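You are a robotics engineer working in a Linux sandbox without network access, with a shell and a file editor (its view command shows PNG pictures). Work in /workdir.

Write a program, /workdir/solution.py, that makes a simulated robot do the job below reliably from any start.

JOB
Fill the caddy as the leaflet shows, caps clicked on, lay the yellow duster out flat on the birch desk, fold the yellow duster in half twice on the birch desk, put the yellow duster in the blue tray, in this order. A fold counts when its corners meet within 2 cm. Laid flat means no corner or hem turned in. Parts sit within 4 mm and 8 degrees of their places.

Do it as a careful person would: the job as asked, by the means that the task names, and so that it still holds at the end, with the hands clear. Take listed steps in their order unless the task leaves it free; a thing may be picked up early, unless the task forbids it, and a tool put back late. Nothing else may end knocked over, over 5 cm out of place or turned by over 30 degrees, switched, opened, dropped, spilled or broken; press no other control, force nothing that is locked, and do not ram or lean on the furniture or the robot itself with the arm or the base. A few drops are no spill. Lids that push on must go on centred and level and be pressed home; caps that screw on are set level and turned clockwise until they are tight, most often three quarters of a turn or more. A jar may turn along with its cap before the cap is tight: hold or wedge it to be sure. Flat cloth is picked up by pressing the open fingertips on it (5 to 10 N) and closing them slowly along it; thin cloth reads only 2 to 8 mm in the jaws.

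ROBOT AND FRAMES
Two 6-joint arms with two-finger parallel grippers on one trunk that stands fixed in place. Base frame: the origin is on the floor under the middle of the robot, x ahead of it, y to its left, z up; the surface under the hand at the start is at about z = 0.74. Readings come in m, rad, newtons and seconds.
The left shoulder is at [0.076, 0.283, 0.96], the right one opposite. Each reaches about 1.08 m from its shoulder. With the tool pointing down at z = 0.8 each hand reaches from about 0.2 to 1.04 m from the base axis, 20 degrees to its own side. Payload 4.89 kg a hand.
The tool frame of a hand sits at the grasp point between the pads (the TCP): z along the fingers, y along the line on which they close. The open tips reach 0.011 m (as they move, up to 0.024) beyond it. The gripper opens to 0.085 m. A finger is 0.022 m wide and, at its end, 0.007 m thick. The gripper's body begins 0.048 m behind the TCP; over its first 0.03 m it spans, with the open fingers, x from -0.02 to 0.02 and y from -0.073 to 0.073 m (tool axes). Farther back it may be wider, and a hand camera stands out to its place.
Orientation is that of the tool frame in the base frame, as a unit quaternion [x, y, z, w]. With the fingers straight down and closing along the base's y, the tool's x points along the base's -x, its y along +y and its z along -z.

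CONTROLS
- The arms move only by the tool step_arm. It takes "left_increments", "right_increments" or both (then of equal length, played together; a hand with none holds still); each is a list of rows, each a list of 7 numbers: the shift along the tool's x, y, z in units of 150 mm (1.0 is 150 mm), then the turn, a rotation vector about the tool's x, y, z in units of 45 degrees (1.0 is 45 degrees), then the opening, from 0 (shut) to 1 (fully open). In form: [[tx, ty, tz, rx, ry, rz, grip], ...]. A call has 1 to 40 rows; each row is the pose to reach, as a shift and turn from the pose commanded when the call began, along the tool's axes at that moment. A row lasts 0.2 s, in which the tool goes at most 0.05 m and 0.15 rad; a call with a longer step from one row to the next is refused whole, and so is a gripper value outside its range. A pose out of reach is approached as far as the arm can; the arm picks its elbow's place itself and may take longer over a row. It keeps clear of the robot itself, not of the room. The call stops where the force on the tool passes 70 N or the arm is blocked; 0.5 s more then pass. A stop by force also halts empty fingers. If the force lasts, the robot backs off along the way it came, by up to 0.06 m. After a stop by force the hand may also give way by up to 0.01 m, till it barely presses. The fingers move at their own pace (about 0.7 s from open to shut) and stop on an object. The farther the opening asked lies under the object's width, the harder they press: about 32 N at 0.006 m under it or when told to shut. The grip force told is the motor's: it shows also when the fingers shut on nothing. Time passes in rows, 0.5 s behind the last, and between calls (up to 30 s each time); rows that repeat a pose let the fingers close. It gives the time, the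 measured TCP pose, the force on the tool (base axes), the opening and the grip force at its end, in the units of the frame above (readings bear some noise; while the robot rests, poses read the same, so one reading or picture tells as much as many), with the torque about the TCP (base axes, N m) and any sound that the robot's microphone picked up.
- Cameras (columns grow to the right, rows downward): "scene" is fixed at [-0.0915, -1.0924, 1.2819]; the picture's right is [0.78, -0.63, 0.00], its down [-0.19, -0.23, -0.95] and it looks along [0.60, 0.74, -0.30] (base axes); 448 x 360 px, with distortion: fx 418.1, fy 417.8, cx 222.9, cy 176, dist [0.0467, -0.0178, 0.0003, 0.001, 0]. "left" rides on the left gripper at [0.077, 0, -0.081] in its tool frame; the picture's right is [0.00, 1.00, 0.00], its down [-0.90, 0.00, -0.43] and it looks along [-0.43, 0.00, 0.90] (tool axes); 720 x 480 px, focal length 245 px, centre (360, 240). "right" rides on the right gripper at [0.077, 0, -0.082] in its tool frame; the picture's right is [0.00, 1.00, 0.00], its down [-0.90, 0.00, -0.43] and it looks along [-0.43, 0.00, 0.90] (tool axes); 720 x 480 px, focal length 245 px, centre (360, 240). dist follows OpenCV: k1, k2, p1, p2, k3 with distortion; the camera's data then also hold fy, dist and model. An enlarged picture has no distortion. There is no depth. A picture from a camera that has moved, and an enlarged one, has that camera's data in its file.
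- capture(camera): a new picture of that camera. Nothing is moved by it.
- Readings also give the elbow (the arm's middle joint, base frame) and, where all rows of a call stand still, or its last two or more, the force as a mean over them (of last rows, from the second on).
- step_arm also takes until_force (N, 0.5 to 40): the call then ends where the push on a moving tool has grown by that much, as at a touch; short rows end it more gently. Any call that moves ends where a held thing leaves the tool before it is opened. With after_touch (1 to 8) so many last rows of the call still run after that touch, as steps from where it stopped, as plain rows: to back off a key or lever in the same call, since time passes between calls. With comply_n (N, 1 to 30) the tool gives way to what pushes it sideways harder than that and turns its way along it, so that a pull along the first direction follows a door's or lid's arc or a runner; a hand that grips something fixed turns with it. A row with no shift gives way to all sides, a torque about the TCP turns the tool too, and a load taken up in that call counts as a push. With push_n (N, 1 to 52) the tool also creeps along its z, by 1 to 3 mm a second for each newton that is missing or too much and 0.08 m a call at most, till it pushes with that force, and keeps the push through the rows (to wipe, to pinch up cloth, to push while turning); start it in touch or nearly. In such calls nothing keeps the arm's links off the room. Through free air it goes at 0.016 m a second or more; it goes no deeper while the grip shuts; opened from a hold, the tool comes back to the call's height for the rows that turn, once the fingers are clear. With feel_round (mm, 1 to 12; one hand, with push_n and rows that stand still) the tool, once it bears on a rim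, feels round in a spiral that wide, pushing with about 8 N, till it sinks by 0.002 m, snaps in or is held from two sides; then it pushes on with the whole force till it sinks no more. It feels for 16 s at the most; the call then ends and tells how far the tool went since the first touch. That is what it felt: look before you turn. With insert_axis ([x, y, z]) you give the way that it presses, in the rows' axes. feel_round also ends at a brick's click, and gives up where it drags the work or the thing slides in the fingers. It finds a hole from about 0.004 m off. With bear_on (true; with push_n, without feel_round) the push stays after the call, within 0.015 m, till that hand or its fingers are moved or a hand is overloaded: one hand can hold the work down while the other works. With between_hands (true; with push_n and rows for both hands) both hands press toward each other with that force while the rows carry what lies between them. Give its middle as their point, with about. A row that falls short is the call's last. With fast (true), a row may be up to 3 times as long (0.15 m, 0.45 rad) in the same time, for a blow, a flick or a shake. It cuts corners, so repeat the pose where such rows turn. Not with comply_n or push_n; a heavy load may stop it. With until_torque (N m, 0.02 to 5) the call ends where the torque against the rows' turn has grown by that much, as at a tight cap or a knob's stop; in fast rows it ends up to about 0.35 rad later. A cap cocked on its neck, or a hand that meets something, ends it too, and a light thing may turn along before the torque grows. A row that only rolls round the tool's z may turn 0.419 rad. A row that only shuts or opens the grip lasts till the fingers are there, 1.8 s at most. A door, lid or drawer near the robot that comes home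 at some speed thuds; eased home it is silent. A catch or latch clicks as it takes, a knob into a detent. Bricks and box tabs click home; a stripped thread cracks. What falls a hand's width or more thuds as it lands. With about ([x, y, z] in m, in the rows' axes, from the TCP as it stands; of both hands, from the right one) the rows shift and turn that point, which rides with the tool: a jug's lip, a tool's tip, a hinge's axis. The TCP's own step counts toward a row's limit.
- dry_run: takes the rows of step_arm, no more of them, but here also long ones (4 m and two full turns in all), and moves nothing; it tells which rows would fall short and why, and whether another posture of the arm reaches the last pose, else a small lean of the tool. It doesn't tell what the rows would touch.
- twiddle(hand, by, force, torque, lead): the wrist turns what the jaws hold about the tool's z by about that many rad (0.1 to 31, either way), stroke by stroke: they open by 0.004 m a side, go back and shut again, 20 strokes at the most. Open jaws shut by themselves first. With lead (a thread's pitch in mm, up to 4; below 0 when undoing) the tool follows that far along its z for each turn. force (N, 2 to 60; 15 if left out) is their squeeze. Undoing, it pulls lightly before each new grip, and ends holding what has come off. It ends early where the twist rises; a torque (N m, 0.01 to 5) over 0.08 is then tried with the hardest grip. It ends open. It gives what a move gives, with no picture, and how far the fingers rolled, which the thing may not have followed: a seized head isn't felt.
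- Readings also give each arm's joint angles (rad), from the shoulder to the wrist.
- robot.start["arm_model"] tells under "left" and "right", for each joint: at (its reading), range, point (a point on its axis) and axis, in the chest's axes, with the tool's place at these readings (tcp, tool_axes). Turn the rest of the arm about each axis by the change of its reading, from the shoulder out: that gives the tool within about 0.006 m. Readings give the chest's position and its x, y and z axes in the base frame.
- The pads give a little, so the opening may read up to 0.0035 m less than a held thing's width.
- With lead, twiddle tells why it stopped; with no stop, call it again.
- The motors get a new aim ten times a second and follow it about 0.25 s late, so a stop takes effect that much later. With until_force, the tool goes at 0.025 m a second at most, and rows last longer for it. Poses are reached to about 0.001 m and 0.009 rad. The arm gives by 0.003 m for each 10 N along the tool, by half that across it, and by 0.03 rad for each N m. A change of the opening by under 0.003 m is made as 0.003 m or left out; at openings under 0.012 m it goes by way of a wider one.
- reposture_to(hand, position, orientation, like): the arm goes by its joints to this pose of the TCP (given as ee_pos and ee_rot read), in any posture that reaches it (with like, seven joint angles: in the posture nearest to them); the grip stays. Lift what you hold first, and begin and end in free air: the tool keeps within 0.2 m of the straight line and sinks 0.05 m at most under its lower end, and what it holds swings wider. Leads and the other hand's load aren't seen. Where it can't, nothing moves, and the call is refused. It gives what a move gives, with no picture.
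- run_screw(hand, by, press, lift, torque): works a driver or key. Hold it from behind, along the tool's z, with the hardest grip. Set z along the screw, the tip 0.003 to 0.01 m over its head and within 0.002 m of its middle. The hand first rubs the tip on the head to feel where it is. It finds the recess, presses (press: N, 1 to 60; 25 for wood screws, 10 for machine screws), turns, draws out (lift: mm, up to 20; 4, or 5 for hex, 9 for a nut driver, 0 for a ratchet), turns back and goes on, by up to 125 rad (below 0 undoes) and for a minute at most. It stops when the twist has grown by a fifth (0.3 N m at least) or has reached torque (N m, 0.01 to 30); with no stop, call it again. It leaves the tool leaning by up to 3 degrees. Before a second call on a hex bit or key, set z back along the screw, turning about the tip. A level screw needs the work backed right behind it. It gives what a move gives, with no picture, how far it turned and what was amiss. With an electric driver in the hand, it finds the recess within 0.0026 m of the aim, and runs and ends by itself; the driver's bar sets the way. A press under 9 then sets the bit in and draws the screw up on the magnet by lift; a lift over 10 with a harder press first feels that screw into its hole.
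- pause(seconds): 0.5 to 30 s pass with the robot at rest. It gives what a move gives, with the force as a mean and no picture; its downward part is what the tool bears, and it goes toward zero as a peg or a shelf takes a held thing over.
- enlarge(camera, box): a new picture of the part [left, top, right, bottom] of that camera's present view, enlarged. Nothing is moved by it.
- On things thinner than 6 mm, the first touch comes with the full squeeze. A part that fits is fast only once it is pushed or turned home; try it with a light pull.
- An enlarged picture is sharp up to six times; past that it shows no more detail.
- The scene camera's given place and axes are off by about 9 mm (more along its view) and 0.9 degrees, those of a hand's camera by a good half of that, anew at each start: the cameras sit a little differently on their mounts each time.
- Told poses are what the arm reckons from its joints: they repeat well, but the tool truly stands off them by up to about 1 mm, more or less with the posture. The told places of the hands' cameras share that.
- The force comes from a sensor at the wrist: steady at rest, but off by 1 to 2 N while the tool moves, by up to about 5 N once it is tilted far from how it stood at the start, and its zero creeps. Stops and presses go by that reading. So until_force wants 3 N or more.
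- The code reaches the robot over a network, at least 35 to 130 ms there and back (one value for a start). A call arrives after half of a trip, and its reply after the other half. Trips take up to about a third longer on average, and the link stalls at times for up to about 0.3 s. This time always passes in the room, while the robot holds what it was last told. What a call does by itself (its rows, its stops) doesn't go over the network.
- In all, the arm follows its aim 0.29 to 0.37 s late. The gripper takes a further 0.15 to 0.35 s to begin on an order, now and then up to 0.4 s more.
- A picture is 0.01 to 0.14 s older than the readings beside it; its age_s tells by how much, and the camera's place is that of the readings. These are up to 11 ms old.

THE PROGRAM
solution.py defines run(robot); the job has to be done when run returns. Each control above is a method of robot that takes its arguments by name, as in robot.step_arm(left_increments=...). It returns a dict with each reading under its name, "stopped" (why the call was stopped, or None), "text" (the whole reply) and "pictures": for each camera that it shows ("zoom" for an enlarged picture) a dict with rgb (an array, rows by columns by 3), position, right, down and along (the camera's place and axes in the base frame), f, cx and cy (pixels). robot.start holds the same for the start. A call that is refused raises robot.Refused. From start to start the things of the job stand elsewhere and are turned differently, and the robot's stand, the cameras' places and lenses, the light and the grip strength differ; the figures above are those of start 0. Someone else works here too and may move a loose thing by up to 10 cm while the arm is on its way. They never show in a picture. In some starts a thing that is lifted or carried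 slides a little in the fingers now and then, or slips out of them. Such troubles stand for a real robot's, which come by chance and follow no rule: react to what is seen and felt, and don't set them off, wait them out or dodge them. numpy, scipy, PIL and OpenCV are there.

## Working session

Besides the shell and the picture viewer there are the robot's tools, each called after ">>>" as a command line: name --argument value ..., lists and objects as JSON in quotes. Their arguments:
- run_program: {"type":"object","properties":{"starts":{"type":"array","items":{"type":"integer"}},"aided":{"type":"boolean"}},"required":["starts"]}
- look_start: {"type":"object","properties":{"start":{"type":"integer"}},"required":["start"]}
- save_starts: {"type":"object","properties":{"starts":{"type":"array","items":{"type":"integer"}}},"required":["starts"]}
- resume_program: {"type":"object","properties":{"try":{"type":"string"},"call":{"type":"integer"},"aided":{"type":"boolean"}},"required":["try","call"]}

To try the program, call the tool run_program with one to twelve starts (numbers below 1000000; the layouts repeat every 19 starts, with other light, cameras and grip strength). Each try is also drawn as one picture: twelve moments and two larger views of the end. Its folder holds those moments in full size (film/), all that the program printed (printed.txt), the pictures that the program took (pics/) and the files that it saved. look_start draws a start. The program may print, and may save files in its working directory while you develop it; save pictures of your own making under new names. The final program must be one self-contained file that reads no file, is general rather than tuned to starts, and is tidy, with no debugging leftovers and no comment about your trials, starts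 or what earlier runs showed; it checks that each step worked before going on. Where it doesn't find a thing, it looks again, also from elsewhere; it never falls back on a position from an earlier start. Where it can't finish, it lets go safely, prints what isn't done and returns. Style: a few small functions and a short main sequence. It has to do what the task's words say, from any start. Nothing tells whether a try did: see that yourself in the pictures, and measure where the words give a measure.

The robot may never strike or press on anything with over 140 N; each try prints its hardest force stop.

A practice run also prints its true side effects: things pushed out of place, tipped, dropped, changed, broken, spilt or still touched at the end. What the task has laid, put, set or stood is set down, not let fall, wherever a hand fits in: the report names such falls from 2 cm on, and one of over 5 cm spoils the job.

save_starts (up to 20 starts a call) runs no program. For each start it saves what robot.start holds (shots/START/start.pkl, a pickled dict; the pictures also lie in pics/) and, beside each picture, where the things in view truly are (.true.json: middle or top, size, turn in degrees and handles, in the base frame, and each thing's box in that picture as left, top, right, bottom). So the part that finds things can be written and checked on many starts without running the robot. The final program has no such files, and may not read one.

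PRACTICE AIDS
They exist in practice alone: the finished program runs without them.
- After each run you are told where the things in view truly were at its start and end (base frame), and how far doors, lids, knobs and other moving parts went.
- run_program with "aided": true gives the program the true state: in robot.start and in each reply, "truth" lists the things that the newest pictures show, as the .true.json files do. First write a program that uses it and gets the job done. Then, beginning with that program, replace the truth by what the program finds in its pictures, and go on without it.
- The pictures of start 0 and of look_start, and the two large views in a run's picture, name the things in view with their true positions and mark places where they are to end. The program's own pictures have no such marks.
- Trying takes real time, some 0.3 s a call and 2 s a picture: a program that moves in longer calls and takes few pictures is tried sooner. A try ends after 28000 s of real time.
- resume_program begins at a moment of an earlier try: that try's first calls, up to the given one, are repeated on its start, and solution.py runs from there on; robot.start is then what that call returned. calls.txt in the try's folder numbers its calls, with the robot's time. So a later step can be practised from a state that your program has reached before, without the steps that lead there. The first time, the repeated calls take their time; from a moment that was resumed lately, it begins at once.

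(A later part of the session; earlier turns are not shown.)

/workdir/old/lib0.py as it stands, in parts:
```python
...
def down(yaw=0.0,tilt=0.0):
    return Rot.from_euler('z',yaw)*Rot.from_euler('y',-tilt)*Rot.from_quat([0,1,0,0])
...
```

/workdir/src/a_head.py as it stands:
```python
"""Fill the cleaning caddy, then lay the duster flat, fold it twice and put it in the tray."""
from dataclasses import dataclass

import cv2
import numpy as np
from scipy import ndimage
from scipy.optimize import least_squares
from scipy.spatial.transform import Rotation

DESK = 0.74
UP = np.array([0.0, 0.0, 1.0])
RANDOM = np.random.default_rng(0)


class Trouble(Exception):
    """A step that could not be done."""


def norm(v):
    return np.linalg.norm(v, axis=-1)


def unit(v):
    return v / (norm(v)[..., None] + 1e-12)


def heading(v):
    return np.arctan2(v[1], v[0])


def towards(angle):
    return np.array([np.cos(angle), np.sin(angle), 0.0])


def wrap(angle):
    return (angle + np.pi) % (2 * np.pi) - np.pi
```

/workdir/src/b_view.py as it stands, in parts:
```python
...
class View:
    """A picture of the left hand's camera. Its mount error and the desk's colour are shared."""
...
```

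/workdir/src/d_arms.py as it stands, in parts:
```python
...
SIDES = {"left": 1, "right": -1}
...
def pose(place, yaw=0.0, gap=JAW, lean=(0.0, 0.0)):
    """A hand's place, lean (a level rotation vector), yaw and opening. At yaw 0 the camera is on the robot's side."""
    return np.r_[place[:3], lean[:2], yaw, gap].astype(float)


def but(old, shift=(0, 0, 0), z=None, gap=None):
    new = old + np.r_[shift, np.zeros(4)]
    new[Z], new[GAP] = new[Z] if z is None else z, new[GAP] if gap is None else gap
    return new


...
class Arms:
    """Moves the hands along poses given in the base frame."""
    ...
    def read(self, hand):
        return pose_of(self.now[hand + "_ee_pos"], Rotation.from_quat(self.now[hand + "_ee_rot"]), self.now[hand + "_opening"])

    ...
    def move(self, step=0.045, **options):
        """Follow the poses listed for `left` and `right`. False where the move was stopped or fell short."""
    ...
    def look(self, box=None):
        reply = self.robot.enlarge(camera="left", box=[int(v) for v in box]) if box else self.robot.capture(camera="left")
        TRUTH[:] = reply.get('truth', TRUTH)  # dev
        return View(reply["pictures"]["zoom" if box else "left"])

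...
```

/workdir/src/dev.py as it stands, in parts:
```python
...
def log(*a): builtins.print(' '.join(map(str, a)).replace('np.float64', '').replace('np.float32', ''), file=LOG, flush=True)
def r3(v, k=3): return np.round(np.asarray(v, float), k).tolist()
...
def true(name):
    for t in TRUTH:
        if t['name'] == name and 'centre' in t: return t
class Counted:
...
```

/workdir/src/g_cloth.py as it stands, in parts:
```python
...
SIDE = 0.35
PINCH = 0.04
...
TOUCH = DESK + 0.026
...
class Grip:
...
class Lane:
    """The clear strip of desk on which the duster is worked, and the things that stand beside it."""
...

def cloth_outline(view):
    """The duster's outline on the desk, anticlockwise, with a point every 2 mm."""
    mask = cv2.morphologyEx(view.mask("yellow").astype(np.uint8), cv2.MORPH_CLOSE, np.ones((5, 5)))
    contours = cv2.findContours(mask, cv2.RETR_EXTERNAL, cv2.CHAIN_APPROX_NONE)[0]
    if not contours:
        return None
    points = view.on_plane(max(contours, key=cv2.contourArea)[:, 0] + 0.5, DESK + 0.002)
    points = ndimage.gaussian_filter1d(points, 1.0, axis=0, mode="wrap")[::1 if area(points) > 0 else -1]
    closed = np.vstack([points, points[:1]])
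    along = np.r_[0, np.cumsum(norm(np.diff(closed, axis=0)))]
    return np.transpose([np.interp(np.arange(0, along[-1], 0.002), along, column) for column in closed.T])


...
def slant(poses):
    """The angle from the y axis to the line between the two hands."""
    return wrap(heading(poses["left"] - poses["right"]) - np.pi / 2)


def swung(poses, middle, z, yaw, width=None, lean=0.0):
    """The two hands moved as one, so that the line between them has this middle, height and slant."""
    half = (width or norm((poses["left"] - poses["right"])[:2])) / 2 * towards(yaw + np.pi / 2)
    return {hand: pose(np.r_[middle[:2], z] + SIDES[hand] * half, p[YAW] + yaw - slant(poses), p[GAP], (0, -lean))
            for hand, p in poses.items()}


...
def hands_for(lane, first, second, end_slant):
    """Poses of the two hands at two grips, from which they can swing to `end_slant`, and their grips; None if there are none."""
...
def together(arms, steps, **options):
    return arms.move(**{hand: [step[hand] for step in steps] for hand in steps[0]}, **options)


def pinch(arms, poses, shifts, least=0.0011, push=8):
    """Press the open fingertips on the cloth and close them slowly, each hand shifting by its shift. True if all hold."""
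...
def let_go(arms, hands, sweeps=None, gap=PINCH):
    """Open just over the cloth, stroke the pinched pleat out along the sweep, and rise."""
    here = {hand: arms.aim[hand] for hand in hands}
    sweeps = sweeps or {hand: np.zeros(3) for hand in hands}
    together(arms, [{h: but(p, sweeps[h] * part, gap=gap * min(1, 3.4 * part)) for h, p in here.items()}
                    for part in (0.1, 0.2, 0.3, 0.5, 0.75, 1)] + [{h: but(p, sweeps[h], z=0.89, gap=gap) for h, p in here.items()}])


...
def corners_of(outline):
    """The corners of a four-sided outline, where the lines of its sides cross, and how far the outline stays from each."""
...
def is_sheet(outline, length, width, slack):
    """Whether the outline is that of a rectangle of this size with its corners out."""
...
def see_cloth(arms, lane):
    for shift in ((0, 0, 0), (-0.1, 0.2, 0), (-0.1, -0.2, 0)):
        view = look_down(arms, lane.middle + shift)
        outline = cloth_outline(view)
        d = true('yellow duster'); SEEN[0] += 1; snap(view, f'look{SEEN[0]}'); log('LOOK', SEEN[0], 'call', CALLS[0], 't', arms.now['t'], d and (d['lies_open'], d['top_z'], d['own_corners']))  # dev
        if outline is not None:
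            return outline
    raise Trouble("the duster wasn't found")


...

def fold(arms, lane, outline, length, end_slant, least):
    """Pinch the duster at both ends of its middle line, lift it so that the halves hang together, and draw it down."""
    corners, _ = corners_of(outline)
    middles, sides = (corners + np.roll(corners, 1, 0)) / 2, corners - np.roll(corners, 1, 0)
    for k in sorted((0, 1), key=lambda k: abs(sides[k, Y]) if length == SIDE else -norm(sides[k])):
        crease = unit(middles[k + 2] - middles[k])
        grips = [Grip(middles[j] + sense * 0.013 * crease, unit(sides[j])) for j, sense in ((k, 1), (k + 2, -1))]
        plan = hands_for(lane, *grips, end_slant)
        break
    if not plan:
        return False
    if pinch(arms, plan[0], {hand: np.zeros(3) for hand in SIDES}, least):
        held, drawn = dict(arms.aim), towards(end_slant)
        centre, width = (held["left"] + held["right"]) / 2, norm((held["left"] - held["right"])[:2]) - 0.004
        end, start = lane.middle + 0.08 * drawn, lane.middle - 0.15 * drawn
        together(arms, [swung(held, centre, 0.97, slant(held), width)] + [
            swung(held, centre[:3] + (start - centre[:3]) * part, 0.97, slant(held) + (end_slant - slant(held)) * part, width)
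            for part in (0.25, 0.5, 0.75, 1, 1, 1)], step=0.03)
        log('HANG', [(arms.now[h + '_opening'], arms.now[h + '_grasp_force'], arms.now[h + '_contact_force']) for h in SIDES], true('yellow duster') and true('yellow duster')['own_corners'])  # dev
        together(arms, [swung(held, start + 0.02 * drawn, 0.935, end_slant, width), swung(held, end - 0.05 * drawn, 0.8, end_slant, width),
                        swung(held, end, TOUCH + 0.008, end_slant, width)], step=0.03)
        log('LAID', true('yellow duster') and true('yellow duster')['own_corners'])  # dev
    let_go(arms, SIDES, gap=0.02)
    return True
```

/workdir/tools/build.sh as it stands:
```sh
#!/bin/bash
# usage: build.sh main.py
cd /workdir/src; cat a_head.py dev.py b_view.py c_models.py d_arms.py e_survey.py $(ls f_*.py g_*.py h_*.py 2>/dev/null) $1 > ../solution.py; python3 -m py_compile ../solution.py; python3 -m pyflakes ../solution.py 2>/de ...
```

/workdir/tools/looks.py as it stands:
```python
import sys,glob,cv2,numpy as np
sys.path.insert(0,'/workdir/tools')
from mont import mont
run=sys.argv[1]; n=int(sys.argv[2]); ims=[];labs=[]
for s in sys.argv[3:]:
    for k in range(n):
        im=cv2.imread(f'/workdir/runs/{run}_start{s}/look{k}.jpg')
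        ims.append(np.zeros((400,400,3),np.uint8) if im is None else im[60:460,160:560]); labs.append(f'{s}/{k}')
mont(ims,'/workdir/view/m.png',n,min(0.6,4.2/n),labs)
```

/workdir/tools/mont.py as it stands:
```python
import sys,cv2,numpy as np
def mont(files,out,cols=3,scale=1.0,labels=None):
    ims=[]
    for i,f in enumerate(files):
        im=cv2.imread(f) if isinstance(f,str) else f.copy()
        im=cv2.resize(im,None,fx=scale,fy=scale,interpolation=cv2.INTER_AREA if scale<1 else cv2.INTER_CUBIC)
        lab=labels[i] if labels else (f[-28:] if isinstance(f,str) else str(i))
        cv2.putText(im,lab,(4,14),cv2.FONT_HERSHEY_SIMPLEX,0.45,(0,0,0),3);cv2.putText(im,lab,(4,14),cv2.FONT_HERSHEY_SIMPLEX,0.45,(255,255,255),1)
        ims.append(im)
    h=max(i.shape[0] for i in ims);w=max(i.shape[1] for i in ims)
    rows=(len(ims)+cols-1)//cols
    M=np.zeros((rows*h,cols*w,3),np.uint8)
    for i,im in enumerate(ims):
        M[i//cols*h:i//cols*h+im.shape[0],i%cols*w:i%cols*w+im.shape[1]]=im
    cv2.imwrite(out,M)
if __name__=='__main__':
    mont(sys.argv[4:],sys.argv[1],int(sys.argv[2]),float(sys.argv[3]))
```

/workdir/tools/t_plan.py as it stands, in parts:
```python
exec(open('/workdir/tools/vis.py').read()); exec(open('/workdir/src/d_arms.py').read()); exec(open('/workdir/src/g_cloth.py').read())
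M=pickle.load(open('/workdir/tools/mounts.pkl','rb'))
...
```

```bash
cd /workdir; cut -c1-200 runs/011_start0/log.txt; python3 tools/looks.py 011 2 0
```

```text
  #1 t=106.9 re=9 l n=2 aim=[0.63, 0.134, 1.14, 0.0, 0.0, 0.0, 0.085] d=[0.2, 0.4, 0.5] F=[-0.1, -0.9, -0.7] op=0.0848 gf=0.0 
  #1 t=106.9 re=9 r n=2 aim=[0.5, -0.266, 1.0, 0.0, 0.0, 0.0, 0.04] d=[0.2, 0.1, 0.0] F=[-0.2, -0.2, -0.1] op=0.0404 gf=0.0 
LOOK 0 call 2 t 106.9 (0.99, 0.754, [[0.469, -0.021, 0.741], [0.82, -0.029, 0.741], [0.826, 0.319, 0.744], [0.487, 0.33, 0.754]])
sheet [0.356, 0.353, 0.355, 0.354] [0.003, 0.007, 0.007, 0.008] 1.02 [[0.463, -0.016], [0.818, -0.034], [0.831, 0.318], [0.477, 0.337]]
True
  #3 t=109.9 re=22 l n=11 aim=[0.776, 0.268, 0.768, 0.0, 0.0, -0.834, 0.0] d=[1.5, -0.4, 0.9] F=[1.2, -0.5, 0.4] op=0.0 gf=23.2 
  #3 t=109.9 re=22 r n=11 aim=[0.518, 0.034, 0.768, 0.0, 0.0, -0.834, 0.0] d=[0.1, -1.5, -2.2] F=[-0.6, -0.5, 0.2] op=0.0 gf=24.5 
  #4 t=113.4 re=54 l n=14 aim=[0.839, 0.325, 0.768, 0.0, 0.0, -0.834, 0.0] d=[2.0, -1.4, -1.9] F=[-0.4, -1.0, 3.2] op=0.0 gf=23.4 
  #4 t=113.4 re=54 r n=14 aim=[0.455, -0.023, 0.768, 0.0, 0.0, -0.834, 0.0] d=[0.2, -1.8, -3.8] F=[-0.7, 0.5, 0.5] op=0.0 gf=23.6 
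  #5 t=114.6 re=60 l n=3 aim=[0.841, 0.324, 0.89, -0.002, -0.004, -0.841, 0.0] d=[0.0, 0.7, -2.8] F=[0.6, -0.7, 0.3] op=0.0 gf=23.9 
  #5 t=114.6 re=60 r n=3 aim=[0.456, -0.025, 0.89, -0.009, 0.004, -0.834, 0.0] d=[-0.3, -0.6, 0.2] F=[-0.9, 0.0, 0.0] op=0.0 gf=23.9 
SMOOTH [[0.502, 0.002, 0.751], [0.826, 0.006, 0.741], [0.869, 0.35, 0.743], [0.527, 0.33, 0.753]]
  #6 t=118.1 re=72 l n=14 aim=[0.528, 0.282, 0.768, 0.0, 0.0, 0.743, 0.0] d=[-0.8, -0.6, -1.8] F=[0.4, -0.6, 0.7] op=0.0 gf=24.2 
  #6 t=118.1 re=72 r n=14 aim=[0.767, 0.021, 0.768, 0.0, 0.0, 0.743, 0.0] d=[0.5, -1.1, 0.0] F=[-0.3, -0.8, 0.8] op=0.0 gf=23.6 
  #7 t=121.6 re=101 l n=14 aim=[0.47, 0.344, 0.768, 0.0, 0.0, 0.743, 0.0] d=[0.4, -1.3, -2.4] F=[2.0, -3.8, 5.5] op=0.0 gf=23.5 
  #7 t=121.6 re=101 r n=14 aim=[0.825, -0.042, 0.768, 0.0, 0.0, 0.743, 0.0] d=[-0.4, -0.8, -4.1] F=[-1.8, 0.2, 4.0] op=0.0 gf=23.7 
  #8 t=122.8 re=111 l n=3 aim=[0.471, 0.343, 0.89, -0.001, -0.003, 0.743, 0.0] d=[-1.1, 1.1, -1.7] F=[0.1, -0.1, -0.9] op=0.0 gf=24.0 
  #8 t=122.8 re=111 r n=3 aim=[0.825, -0.042, 0.89, 0.0, 0.0, 0.743, 0.0] d=[0.0, -0.7, -0.9] F=[-0.6, -0.7, 0.3] op=0.0 gf=24.0 
SMOOTH [[0.467, 0.048, 0.741], [0.8, 0.02, 0.741], [0.822, 0.355, 0.743], [0.493, 0.368, 0.752]]
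  #9 t=125.8 re=116 l n=11 aim=[0.63, 0.134, 1.14, 0.0, 0.0, 0.0, 0.085] d=[1.7, 0.5, -2.8] F=[1.3, -0.6, -0.7] op=0.0852 gf=0.0 
  #9 t=125.8 re=116 r n=11 aim=[0.5, -0.266, 1.0, 0.0, 0.0, 0.0, 0.04] d=[-0.9, 0.2, -1.7] F=[-0.5, -0.1, 0.2] op=0.04 gf=0.0 
LOOK 1 call 10 t 125.8 (0.87, 0.764, [[0.467, 0.048, 0.741], [0.8, 0.02, 0.741], [0.822, 0.355, 0.743], [0.493, 0.368, 0.752]])
sheet [0.353, 0.311, 0.327, 0.339] [0.003, 0.001, 0.005, 0.005] 0.903 [[0.468, 0.06], [0.793, 0.021], [0.821, 0.359], [0.467, 0.371]]
False
```

View /workdir/view/m.png

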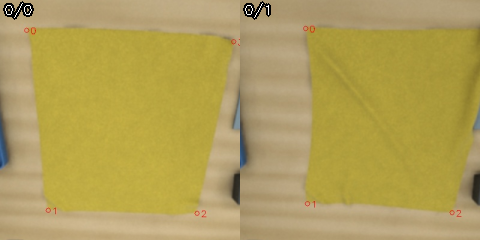

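```bash
cd /workdir && python3 - <<'E'
p='src/g_cloth.py'; s=open(p).read()
s=s[:s.index('def fold(')]
s=s.replace('''def cloth_outline(view):
    """The duster's outline on the desk, anticlockwise, with a point every 2 mm."""
    mask = cv2.morphologyEx(view.mask("yellow").astype(np.uint8), cv2.MORPH_CLOSE, np.ones((5, 5)))''','''def outline_of(view, colour, z):
    """The outline of the largest patch of this colour, anticlockwise, with a point every 2 mm."""
    mask = cv2.morphologyEx(view.mask(colour).astype(np.uint8), cv2.MORPH_CLOSE, np.ones((5, 5)))''').replace('+ 0.5, DESK + 0.002)','+ 0.5, z)').replace('outline = cloth_outline(view)','outline = outline_of(view, "yellow", DESK + 0.003)')
s+='''def fold(arms, lane, corners, k, end_slant, least):
    """Pinch the middles of sides k and k + 2, lift the duster so that its halves hang together, and draw it down."""
    middles, sides = (corners + np.roll(corners, 1, 0)) / 2, corners - np.roll(corners, 1, 0)
    crease = unit(middles[k + 2] - middles[k])
    grips = [Grip(middles[j] + sense * 0.013 * crease, unit(sides[j])) for j, sense in ((k, 1), (k + 2, -1))]
    if not (plan := hands_for(lane, *grips, end_slant)):
        return
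    if pinch(arms, plan[0], {hand: np.zeros(3) for hand in SIDES}, least):
        held, drawn = dict(arms.aim), towards(end_slant)
        centre, width = (held["left"] + held["right"])[:3] / 2, norm((held["left"] - held["right"])[:2]) - 0.004
        end, start = lane.middle + 0.08 * drawn, lane.middle - (0.17 if end_slant else 0.29) * drawn
        together(arms, [swung(held, centre + (start - centre) * part, 0.97, slant(held) + (end_slant - slant(held)) * part, width)
                        for part in (0, 0.25, 0.5, 0.75, 1, 1, 1)], step=0.03)
        log('HANG', [(arms.now[h + '_opening'], arms.now[h + '_grasp_force'], arms.now[h + '_contact_force']) for h in SIDES], true('yellow duster') and true('yellow duster')['own_corners'])  # dev
        way = [(start, 0.935), (start + 0.07 * drawn, 0.91)] if end_slant else [(start, 0.88), (end - 0.2 * drawn, 0.86)]
        together(arms, [swung(held, place, z, end_slant, width) for place, z in way + [(end - 0.05 * drawn, 0.8), (end, TOUCH + 0.008)]], step=0.03)
        log('LAID', true('yellow duster') and true('yellow duster')['own_corners'])  # dev
    let_go(arms, SIDES, gap=0.02)


def see_tray(arms, lane):
    """The tray's middle, and the direction of its axis that is nearest to straight ahead."""
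    together(arms, [{"left": pose((0.6, lane.middle[Y] - 0.12, 1.14)), "right": pose((0.3, -0.65, 1.05), gap=PINCH)}])
    outline = outline_of(arms.look([0, 0, 450, 300]), "blue", DESK + 0.02)
    middle, size, angle = cv2.minAreaRect(outline[:, :2].astype(np.float32))
    log('TRAY', r3(middle), r3(size), angle, true('blue tray'))  # dev
    return np.r_[middle, DESK], towards(wrap(4 * np.radians(angle)) / 4)


def stow(arms, lane, corners):
    """Pinch the folded duster by its last crease and draw it over the rim into the tray."""
    tray, drawn = see_tray(arms, lane)
    middles = (corners + np.roll(corners, 1, 0)) / 2
    crease = max(middles, key=lambda middle: middle[X])
    inward = unit(corners.mean(0) - crease)
    arms.move(left=[pose((0.5, 0.5, 1.1))])
    start = pose((*(crease + 0.028 * inward)[:2], TOUCH + 0.008), wrap(heading(-inward)) + np.pi / 2, 0.044)
    if pinch(arms, {"right": start}, {"right": np.zeros(3)}, 0.006, 10):
        yaw = heading(drawn) + np.pi / 2
        way = (-0.17, 0.95), (-0.17, 0.95), (-0.17, 0.915), (-0.09, 0.9), (0.03, 0.81), (0.062, TOUCH + 0.014)
        arms.move(right=[but(arms.aim["right"], 0.06 * inward, z=0.86), but(arms.aim["right"], 0.08 * inward, z=0.95)]
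                  + [pose((*(tray + along * drawn)[:2], z), yaw, 0.0) for along, z in way[:2]], step=0.03)
        log('HANG', true('yellow duster') and true('yellow duster')['own_corners'])  # dev
        arms.move(right=[pose((*(tray + along * drawn)[:2], z), yaw, 0.0) for along, z in way[2:]], step=0.025)
    let_go(arms, ["right"], gap=0.03)


'''
open(p,'w').write(s)
E
cat > src/x2.py <<'E'
def run(robot):
    arms = Arms(Counted(robot))
    View.mount, View.birch = np.array([0.0050327, -0.00147472, -0.0027848, -0.00075358, -0.00411312, -0.00238079]), np.array([175., 155.4, 122.4])
    lane = Lane(np.array([0.65, 0.134, DESK]), 0.228, [])
    p = pose((0.477 + 0.014, 0.337 - 0.014, 0.772), 0.75, 0.0)
    arms.move(left=[but(p, z=0.89), but(p, (0.015, -0.015, 0), z=0.79), p]); arms.move(left=[p] * 10, push_n=8); arms.move(left=[but(p, z=0.89)])
    outline = see_cloth(arms, lane); log(is_sheet(outline, SIDE, SIDE, 0.014))
    c = corners_of(outline)[0]; fold(arms, lane, c, int(abs(c[1] - c[0])[X] > abs(c[0] - c[3])[X]), -1.35, 0.0011)
    outline = see_cloth(arms, lane); log(is_sheet(outline, SIDE, SIDE / 2, 0.014))
    c = corners_of(outline)[0]; fold(arms, lane, c, int(abs(c[1] - c[0])[X] > abs(c[0] - c[3])[X]), 0, 0.003)
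    outline = see_cloth(arms, lane); log(is_sheet(outline, SIDE / 2, SIDE / 2, 0.014))
    stow(arms, lane, corners_of(outline)[0])
    see_tray(arms, lane); log('END', true('yellow duster'))
E
tools/build.sh x2.py
```

```text
(no output)
```

>>> resume_program --try "009_start0" --call 51 --aided true

```text
start 0: the program ran to its end; ended at 231 s after 38 calls; force stops 0; side effects: none; picture: runs/012_start0/film.png
truly, at the start (base frame, m): cleaning caddy middle [0.747, 0.487, 0.757], turned -83.0 degrees; mister bottle middle [0.485, 0.463, 0.799], turned -169.0 degrees; swab tube middle [0.562, 0.533, 0.786], turned -172.0 degrees; dusting brush middle [0.597, 0.462, 0.802], turned -90.0 degrees; air blower middle [0.691, 0.528, 0.784], turned 111.0 degrees; mister cap middle [0.477, 0.529, 0.76], turned -55.0 degrees; tube cap middle [0.458, 0.399, 0.755], turned -103.0 degrees; yellow duster middle [0.721, 0.159, 0.758], its own corners [[0.677, 0.141, 0.741], [0.635, 0.211, 0.764], [0.811, 0.152, 0.744], [0.834, 0.077, 0.742]], 21% lying open; blue tray top [0.586, -0.22, 0.744], turned -91.0 degrees; blue tray middle [0.586, -0.22, 0.754], turned -91.0 degrees; bottle board middle [0.549, 0.462, 0.754], turned -90.0 degrees
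truly, at the end (base frame, m): cleaning caddy middle [0.747, 0.487, 0.757], turned -83.0 degrees; swab tube middle [0.562, 0.533, 0.786], turned -172.0 degrees; dusting brush middle [0.597, 0.462, 0.802], turned -90.0 degrees; air blower middle [0.691, 0.528, 0.784], turned 111.0 degrees; yellow duster middle [0.581, -0.231, 0.752], its own corners [[0.513, -0.132, 0.745], [0.486, -0.177, 0.752], [0.483, -0.164, 0.747], [0.581, -0.191, 0.745]], 26% lying open; birch desk top [0.799, 0.137, 0.74], turned 90.0 degrees; blue tray top [0.586, -0.22, 0.744], turned -91.0 degrees
```

```bash
cd /workdir; grep -v "  #" runs/012_start0/log.txt | cut -c1-330; grep -E "stopped|short|clear" runs/012_start0/log.txt | cut -c1-300;  python3 - <<'E'
import sys,glob,cv2; sys.path.insert(0,'tools')
from mont import mont
F=sorted(glob.glob('runs/012_start0/pics/*zoom*.png'))
mont([cv2.imread(f) for f in F[-5:]]+[cv2.imread(sorted(glob.glob('runs/012_start0/film/*'))[-1])],'view/m.png',3,0.7)
E
```

```text
LOOK 0 call 5 t 114.9 (0.99, 0.75, [[0.469, -0.021, 0.741], [0.82, -0.029, 0.741], [0.826, 0.319, 0.744], [0.483, 0.332, 0.749]])
sheet [0.355, 0.352, 0.353, 0.353] [0.004, 0.007, 0.007, 0.006] 1.016 [[0.463, -0.016], [0.818, -0.034], [0.831, 0.318], [0.478, 0.336]]
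True
PINCH 0 [('l', 0.0024, 31.6), ('r', 0.0024, 31.7)]
HANG [(0.0024, 32.1, [-0.7, 0.0, 0.3]), (0.0024, 31.5, [-0.2, -0.7, 0.2])] [[0.442, 0.256, 0.779], [0.447, 0.255, 0.782], [0.789, 0.321, 0.783], [0.785, 0.337, 0.78]]
LAID [[0.461, 0.176, 0.748], [0.466, 0.169, 0.744], [0.812, 0.243, 0.741], [0.806, 0.253, 0.754]]
LOOK 1 call 14 t 140.2 (0.5, 0.757, [[0.461, 0.176, 0.746], [0.466, 0.169, 0.743], [0.812, 0.243, 0.741], [0.806, 0.253, 0.753]])
sheet [0.356, 0.178, 0.354, 0.18] [0.001, 0.001, 0.006, 0.004] 1.039 [[0.498, 0.008], [0.845, 0.083], [0.807, 0.259], [0.459, 0.182]]
True
PINCH 0 [('l', 0.0029, 4.8), ('r', 0.0036, 8.0)]
PINCH 1 [('l', 0.0053, 4.1)]
HANG [(0.0032, 32.0, [0.8, 0.3, -0.6]), (0.0036, 8.2, [-0.2, -0.3, 0.3])] [[0.348, 0.238, 0.803], [0.35, 0.222, 0.799], [0.36, 0.221, 0.795], [0.374, 0.23, 0.805]]
LAID [[0.597, 0.249, 0.749], [0.594, 0.235, 0.747], [0.595, 0.234, 0.746], [0.603, 0.245, 0.741]]
LOOK 2 call 26 t 193.2 (0.26, 0.767, [[0.597, 0.249, 0.748], [0.595, 0.237, 0.747], [0.596, 0.236, 0.745], [0.604, 0.246, 0.741]])
sheet [0.183, 0.181, 0.177, 0.18] [0.009, 0.002, 0.001, 0.005] 1.059 [[0.561, 0.073], [0.741, 0.045], [0.771, 0.219], [0.594, 0.254]]
True
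TRAY [0.584, -0.221] [0.256, 0.254] 88.74825286865234 None
PINCH 0 [('r', 0.0065, 6.7)]
HANG [[0.393, -0.137, 0.789], [0.411, -0.194, 0.763], [0.423, -0.181, 0.75], [0.488, -0.169, 0.749]]
TRAY [0.584, -0.221] [0.256, 0.254] 88.823486328125 None
END {'name': 'yellow duster', 'centre': [0.581, -0.231, 0.752], 'corners': [[0.483, -0.164, 0.747], [0.501, -0.332, 0.751], [0.673, -0.303, 0.752], [0.663, -0.139, 0.748]], 'top_z': 0.774, 'own_corners': [[0.513, -0.132, 0.745], [0.486, -0.177, 0.752], [0.483, -0.164, 0.747], [0.581, -0.191, 0.745]], 'lies_open': 0.26}
```

View /workdir/view/m.png

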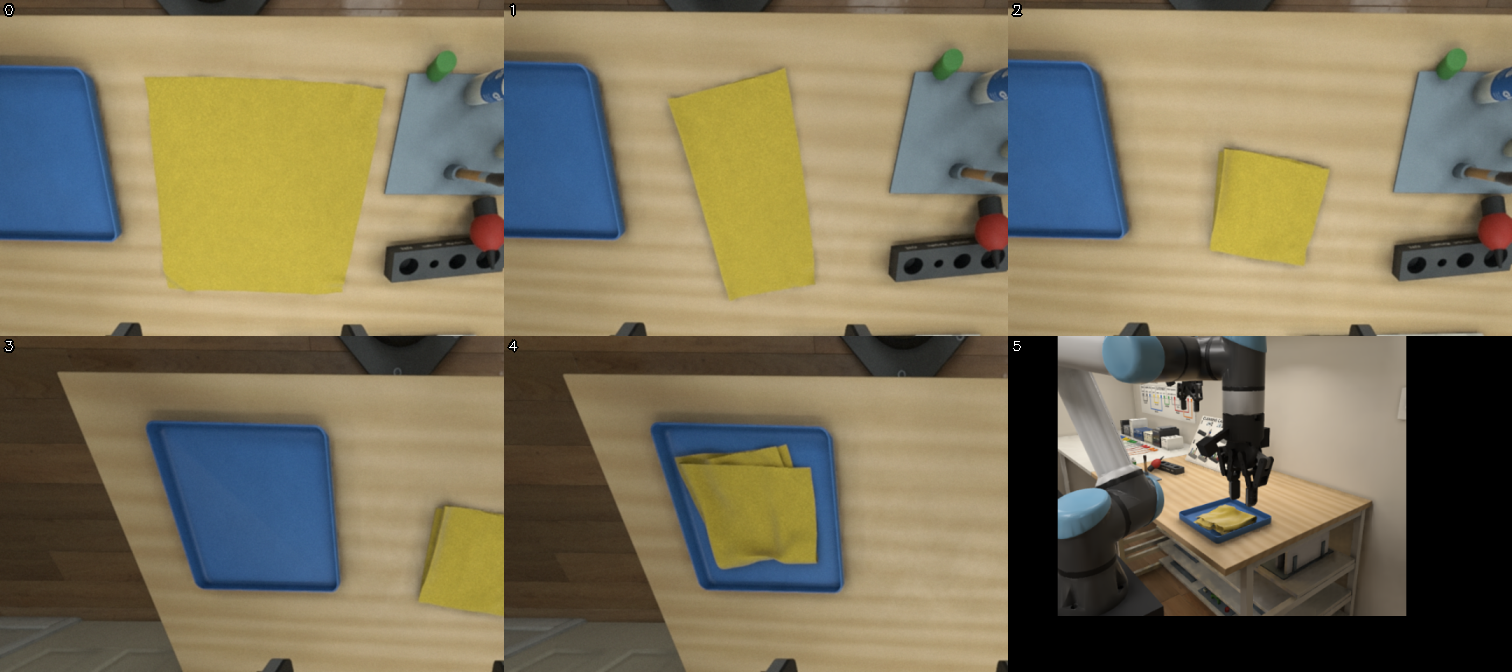

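```bash
cd /workdir && sed -n '/^LOOK 1/,/^LOOK 2/p' runs/012_start0/log.txt | grep "  #" | cut -c1-220; python3 - <<'E'
p='src/g_cloth.py'; s=open(p).read()
s=s.replace('''start = pose((*(crease + 0.028 * inward)[:2], TOUCH + 0.008), wrap(heading(-inward)) + np.pi / 2, 0.044)
    if pinch(arms, {"right": start}, {"right": np.zeros(3)}, 0.006, 10):''','''start = pose((*(crease + 0.008 * inward)[:2], TOUCH + 0.008), wrap(heading(-inward)) + np.pi / 2, 0.044)
    if pinch(arms, {"right": start}, {"right": np.zeros(3)}, 0.003, 8):''').replace('(0.062, TOUCH + 0.014)','(0.08, TOUCH + 0.014)')
open(p,'w').write(s)
E
cat > src/x2.py <<'E'
def run(robot):
    arms = Arms(Counted(robot))
    View.mount, View.birch = np.array([0.0050327, -0.00147472, -0.0027848, -0.00075358, -0.00411312, -0.00238079]), np.array([175., 155.4, 122.4])
    lane = Lane(np.array([0.65, 0.134, DESK]), 0.228, [])
    outline = see_cloth(arms, lane); log(is_sheet(outline, SIDE / 2, SIDE / 2, 0.014))
    stow(arms, lane, corners_of(outline)[0])
    see_tray(arms, lane); log('END', true('yellow duster'))
E
tools/build.sh x2.py; sed -n 75,78p runs/012_start0/calls.txt
```

```text
  #15 t=143.7 re=115 l n=13 aim=[0.636, 0.208, 0.89, 0.0, 0.0, -1.353, 0.04] d=[-0.1, 0.3, -3.6] F=[0.5, -0.1, 0.0] op=0.0404 gf=0.1 
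  #15 t=143.7 re=115 r n=13 aim=[0.669, 0.058, 0.89, 0.0, 0.0, 1.784, 0.04] d=[-0.5, 0.3, -3.8] F=[-1.0, -0.8, 0.0] op=0.0408 gf=0.1 
  #16 t=145.0 re=119 l n=3 aim=[0.636, 0.208, 0.769, 0.0, 0.0, -1.353, 0.04] d=[-0.6, -0.3, -3.0] F=[0.4, -0.3, 0.4] op=0.0404 gf=0.2 
  #16 t=145.0 re=119 r n=3 aim=[0.669, 0.058, 0.769, 0.0, 0.0, 1.784, 0.04] d=[-1.1, 0.1, -3.3] F=[-0.4, -0.7, 0.6] op=0.0408 gf=0.0 
  #17 t=164.0 re=233 l n=12 aim=[0.636, 0.208, 0.769, 0.0, 0.0, -1.353, 0.0] d=[0.2, -0.3, -2.1] F=[1.6, -0.8, 8.2] op=0.0032 gf=5.3 
  #17 t=164.0 re=233 r n=12 aim=[0.669, 0.058, 0.769, 0.0, 0.0, 1.784, 0.0] d=[-0.3, 0.7, -2.7] F=[-0.3, 0.6, 7.1] op=0.0036 gf=9.0 
  #18 t=164.9 re=239 l n=1 aim=[0.636, 0.208, 0.773, -0.003, -0.0, -1.355, 0.0] d=[-1.1, 0.3, -3.9] F=[0.3, -1.3, -0.2] op=0.0029 gf=4.8 
  #18 t=164.9 re=239 r n=1 aim=[0.668, 0.059, 0.772, -0.001, -0.002, 1.786, 0.0] d=[-0.8, -0.9, -5.2] F=[-0.8, 1.2, -0.3] op=0.0036 gf=8.0 
  #19 t=166.6 re=247 l n=2 aim=[0.636, 0.208, 0.769, 0.0, 0.0, -1.353, 0.048] d=[-1.3, 0.4, -3.5] F=[0.6, -0.8, -0.1] op=0.0484 gf=0.0 
  #20 t=176.0 re=300 l n=12 aim=[0.636, 0.208, 0.769, 0.0, 0.0, -1.353, 0.0] d=[-0.4, -0.1, -1.4] F=[0.1, -1.5, 8.3] op=0.0072 gf=9.7 
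  #21 t=176.9 re=308 l n=1 aim=[0.635, 0.208, 0.774, -0.003, 0.003, -1.353, 0.0] d=[-0.7, 0.5, -3.1] F=[1.0, 0.1, 0.6] op=0.0053 gf=4.1 
  #22 t=181.8 re=352 l n=21 aim=[0.36, 0.208, 0.97, 0.0, -0.0, -1.571, 0.0] d=[-0.2, -1.4, -2.6] F=[0.8, 0.3, -0.6] op=0.0032 gf=32.0 
  #22 t=181.8 re=352 r n=21 aim=[0.36, 0.06, 0.97, 0.0, -0.0, 1.568, 0.0] d=[0.6, 0.5, -3.7] F=[-0.2, -0.3, 0.3] op=0.0036 gf=8.2 
  #23 t=185.8 re=398 l n=17 aim=[0.73, 0.208, 0.774, 0.0, -0.0, -1.571, 0.0] d=[-0.1, 0.4, -2.0] F=[-1.1, -0.4, 7.0] op=0.0032 gf=31.6 
  #23 t=185.8 re=398 r n=17 aim=[0.73, 0.06, 0.774, 0.0, -0.0, 1.568, 0.0] d=[-0.8, -1.0, -4.9] F=[-0.8, -0.6, 1.3] op=0.0036 gf=8.4 
  #24 t=189.9 re=436 l n=9 aim=[0.73, 0.208, 0.89, 0.0, 0.0, -1.571, 0.02] d=[-1.0, 0.4, -3.4] F=[-0.2, -0.4, -0.3] op=0.0204 gf=0.0 
  #24 t=189.9 re=436 r n=9 aim=[0.73, 0.06, 0.89, 0.0, 0.0, 1.568, 0.02] d=[0.0, -0.6, -5.4] F=[-0.1, -0.3, 0.1] op=0.0196 gf=0.1 
  #25 t=193.2 re=442 l n=12 aim=[0.63, 0.134, 1.14, 0.0, 0.0, 0.0, 0.085] d=[0.8, -1.7, -3.3] F=[0.2, 0.3, -0.2] op=0.0852 gf=0.0 
  #25 t=193.2 re=442 r n=12 aim=[0.5, -0.266, 1.0, 0.0, 0.0, 0.0, 0.04] d=[-1.0, -0.3, -4.1] F=[-0.2, -0.7, 0.4] op=0.0404 gf=0.2 
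75 189.9 s step_arm
76 193.2 s step_arm
77 193.2 s enlarge
78 195.9 s step_arm
```

>>> resume_program --try "012_start0" --call 76 --aided true

```text
start 0: the program ran to its end; ended at 229 s after 14 calls; force stops 0; side effects: none; picture: runs/013_start0/film.png
truly, at the start (base frame, m): cleaning caddy middle [0.747, 0.487, 0.757], turned -83.0 degrees; mister bottle middle [0.485, 0.463, 0.799], turned -169.0 degrees; swab tube middle [0.562, 0.533, 0.786], turned -172.0 degrees; dusting brush middle [0.597, 0.462, 0.802], turned -90.0 degrees; air blower middle [0.691, 0.528, 0.784], turned 111.0 degrees; mister cap middle [0.477, 0.529, 0.76], turned -55.0 degrees; tube cap middle [0.458, 0.399, 0.755], turned -103.0 degrees; yellow duster middle [0.721, 0.159, 0.758], its own corners [[0.677, 0.141, 0.741], [0.635, 0.211, 0.764], [0.811, 0.152, 0.744], [0.834, 0.077, 0.742]], 21% lying open; blue tray top [0.586, -0.22, 0.744], turned -91.0 degrees; blue tray middle [0.586, -0.22, 0.754], turned -91.0 degrees; bottle board middle [0.549, 0.462, 0.754], turned -90.0 degrees
truly, at the end (base frame, m): cleaning caddy middle [0.747, 0.487, 0.757], turned -83.0 degrees; swab tube middle [0.562, 0.533, 0.786], turned -172.0 degrees; dusting brush middle [0.597, 0.462, 0.802], turned -90.0 degrees; air blower middle [0.691, 0.528, 0.784], turned 111.0 degrees; yellow duster middle [0.589, -0.223, 0.75], its own corners [[0.525, -0.12, 0.748], [0.505, -0.146, 0.752], [0.503, -0.144, 0.75], [0.502, -0.14, 0.745]], 26% lying open; birch desk top [0.799, 0.137, 0.74], turned 90.0 degrees; blue tray top [0.586, -0.22, 0.744], turned -91.0 degrees
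```

```bash
cd /workdir; cat runs/013_start0/log.txt | cut -c1-330 | tail -14;  python3 - <<'E'
import sys,glob,cv2; sys.path.insert(0,'tools')
from mont import mont
F=sorted(glob.glob('runs/013_start0/pics/*zoom*.png'))
mont([cv2.imread(f) for f in F[-1:]]+[cv2.imread(sorted(glob.glob('runs/013_start0/film/*'))[-1])],'view/m.png',2,0.9)
E
```

```text
  #5 t=200.4 re=483 l n=12 aim=[0.5, 0.5, 1.1, 0.0, 0.0, 0.0, 0.085] d=[-1.2, 0.3, -0.5] F=[-0.2, -1.0, -0.9] op=0.0852 gf=0.1 
  #6 t=205.4 re=489 r n=21 aim=[0.748, 0.133, 0.89, 0.0, 0.0, 1.398, 0.044] d=[-1.1, 1.0, 1.3] F=[0.0, -0.9, 0.0] op=0.0444 gf=0.0 
  #7 t=206.7 re=492 r n=3 aim=[0.748, 0.133, 0.774, 0.0, 0.0, 1.398, 0.044] d=[-1.4, 1.5, 1.6] F=[0.0, 0.0, 0.4] op=0.0444 gf=0.0 
  #8 t=211.2 re=524 r n=12 aim=[0.748, 0.133, 0.774, 0.0, 0.0, 1.398, 0.0] d=[0.2, 2.3, -6.5] F=[1.4, -1.0, 8.0] op=0.0032 gf=31.4 
  #9 t=212.0 re=532 r n=1 aim=[0.748, 0.136, 0.774, 0.007, -0.002, 1.399, 0.0] d=[-1.2, -0.1, -5.2] F=[-0.2, -0.1, 0.7] op=0.0032 gf=31.6 
PINCH 0 [('r', 0.0032, 31.6)]
  #10 t=217.5 re=576 r n=24 aim=[0.414, -0.218, 0.95, 0.0, 0.0, 1.549, 0.0] d=[-0.2, -0.2, -2.3] F=[-0.4, 0.0, 0.8] op=0.0032 gf=31.9 
HANG [[0.419, -0.158, 0.769], [0.408, -0.162, 0.758], [0.422, -0.173, 0.751], [0.445, -0.185, 0.75]]
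  #11 t=221.2 re=595 r n=15 aim=[0.663, -0.223, 0.78, 0.0, 0.0, 1.549, 0.0] d=[-1.1, -0.9, -3.2] F=[-0.6, -0.1, 0.7] op=0.0032 gf=32.0 
  #12 t=224.9 re=605 r n=9 aim=[0.663, -0.223, 0.89, 0.0, 0.0, 1.549, 0.03] d=[-0.4, -0.4, -2.4] F=[-0.5, -0.3, -0.3] op=0.0295 gf=0.1 
  #13 t=229.0 re=610 l n=13 aim=[0.6, 0.014, 1.14, 0.0, 0.0, 0.0, 0.085] d=[0.0, -0.2, 0.2] F=[0.4, -0.4, 0.2] op=0.0852 gf=0.0 
  #13 t=229.0 re=610 r n=13 aim=[0.3, -0.65, 1.05, 0.0, 0.0, 0.0, 0.04] d=[1.6, -0.6, 0.1] F=[-0.4, -0.3, 0.4] op=0.0404 gf=0.1 
TRAY [0.584, -0.221] [0.256, 0.254] 88.74037170410156 None
END {'name': 'yellow duster', 'centre': [0.589, -0.223, 0.75], 'corners': [[0.501, -0.301, 0.76], [0.672, -0.31, 0.756], [0.683, -0.142, 0.759], [0.502, -0.14, 0.745]], 'top_z': 0.778, 'own_corners': [[0.525, -0.12, 0.748], [0.505, -0.146, 0.752], [0.503, -0.144, 0.75], [0.502, -0.14, 0.745]], 'lies_open': 0.26}
```

View /workdir/view/m.png

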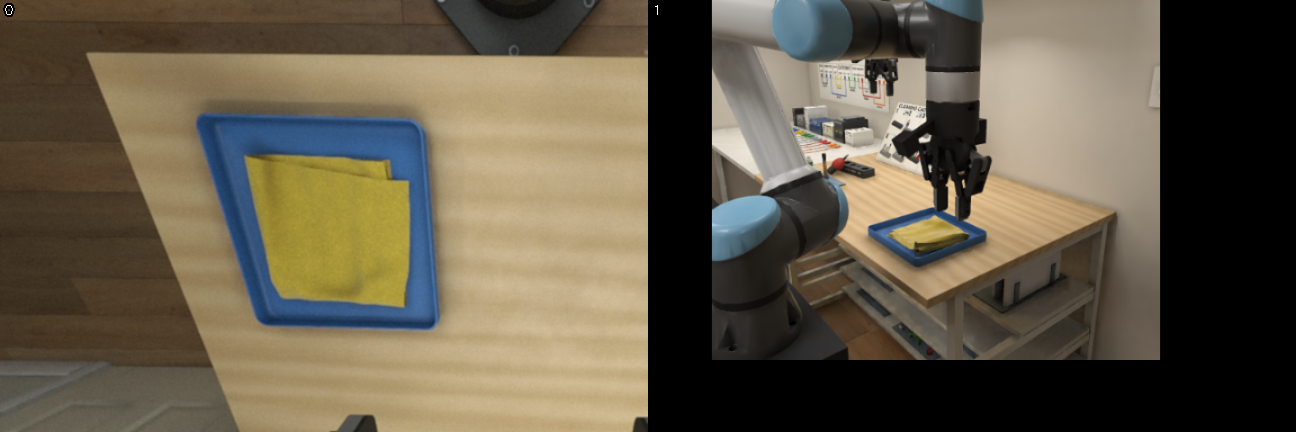

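```bash
cd /workdir && python3 - <<'E'
p='src/g_cloth.py'; s=open(p).read()
s=s.replace('''start = pose((*(crease + 0.008 * inward)[:2], TOUCH + 0.008), wrap(heading(-inward)) + np.pi / 2, 0.044)
    if pinch(arms, {"right": start}, {"right": np.zeros(3)}, 0.003, 8):''','''start = pose((*(crease + 0.003 * inward)[:2], TOUCH + 0.006), wrap(heading(-inward)) + np.pi / 2, 0.034, 0.08 * np.cross(inward, UP))
    if pinch(arms, {"right": start}, {"right": inward}, 0.0025, 6):''').replace("        log('HANG', true('yellow duster') and","        log('HANG', arms.now['right_opening'], true('yellow duster') and")
open(p,'w').write(s)
E
tools/build.sh x2.py; cat > tools/last.py <<'E'
import sys,glob,cv2; sys.path.insert(0,'/workdir/tools')
from mont import mont
d=sorted(glob.glob('/workdir/runs/*'))[-1]
print(''.join(l[:260]+('\n' if len(l)>260 else '') for l in open(d+'/log.txt') if not l.startswith('  #') or 'stopp' in l))
F=sorted(glob.glob(d+'/pics/*zoom*.png')); n=int(sys.argv[1])
mont([cv2.imread(f) for f in F[-n:]],'/workdir/view/m.png',min(n,3),0.7)
E
```

```text
(no output)
```

>>> resume_program --try "012_start0" --call 76 --aided true

```text
start 0: the program ran to its end; ended at 231 s after 14 calls; force stops 0; side effects: none; picture: runs/014_start0/film.png
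truly, at the start (base frame, m): cleaning caddy middle [0.747, 0.487, 0.757], turned -83.0 degrees; mister bottle middle [0.485, 0.463, 0.799], turned -169.0 degrees; swab tube middle [0.562, 0.533, 0.786], turned -172.0 degrees; dusting brush middle [0.597, 0.462, 0.802], turned -90.0 degrees; air blower middle [0.691, 0.528, 0.784], turned 111.0 degrees; mister cap middle [0.477, 0.529, 0.76], turned -55.0 degrees; tube cap middle [0.458, 0.399, 0.755], turned -103.0 degrees; yellow duster middle [0.721, 0.159, 0.758], its own corners [[0.677, 0.141, 0.741], [0.635, 0.211, 0.764], [0.811, 0.152, 0.744], [0.834, 0.077, 0.742]], 21% lying open; blue tray top [0.586, -0.22, 0.744], turned -91.0 degrees; blue tray middle [0.586, -0.22, 0.754], turned -91.0 degrees; bottle board middle [0.549, 0.462, 0.754], turned -90.0 degrees
truly, at the end (base frame, m): cleaning caddy middle [0.747, 0.487, 0.757], turned -83.0 degrees; swab tube middle [0.562, 0.533, 0.786], turned -172.0 degrees; dusting brush middle [0.597, 0.462, 0.802], turned -90.0 degrees; air blower middle [0.691, 0.528, 0.784], turned 111.0 degrees; yellow duster middle [0.585, -0.223, 0.749], its own corners [[0.505, -0.126, 0.745], [0.5, -0.146, 0.75], [0.501, -0.143, 0.749], [0.51, -0.136, 0.745]], 26% lying open; birch desk top [0.799, 0.137, 0.74], turned 90.0 degrees; blue tray top [0.586, -0.22, 0.744], turned -91.0 degrees
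```

```bash
cd /workdir; python3 tools/last.py 2
```

```text
LOOK 0 call 2 t 194.2 (0.26, 0.767, [[0.597, 0.249, 0.748], [0.595, 0.237, 0.747], [0.596, 0.236, 0.745], [0.604, 0.246, 0.741]])
sheet [0.183, 0.181, 0.177, 0.18] [0.009, 0.001, 0.002, 0.005] 1.059 [[0.562, 0.073], [0.741, 0.045], [0.771, 0.219], [0.594, 0.253]]
True
TRAY [0.584, -0.221] [0.256, 0.254] 88.78617095947266 None
PINCH 0 [('r', 0.004, 31.8)]
HANG 0.004 [[0.415, -0.156, 0.758], [0.409, -0.162, 0.758], [0.429, -0.172, 0.753], [0.46, -0.176, 0.759]]
TRAY [0.584, -0.221] [0.256, 0.254] 88.8341293334961 None
END {'name': 'yellow duster', 'centre': [0.585, -0.223, 0.749], 'corners': [[0.504, -0.314, 0.745], [0.669, -0.31, 0.763], [0.68, -0.139, 0.755], [0.505, -0.126, 0.745]], 'top_z': 0.773, 'own_corners': [[0.505, -0.126, 0.745], [0.5, -0.146, 0.75], [0.501, -0.1
```

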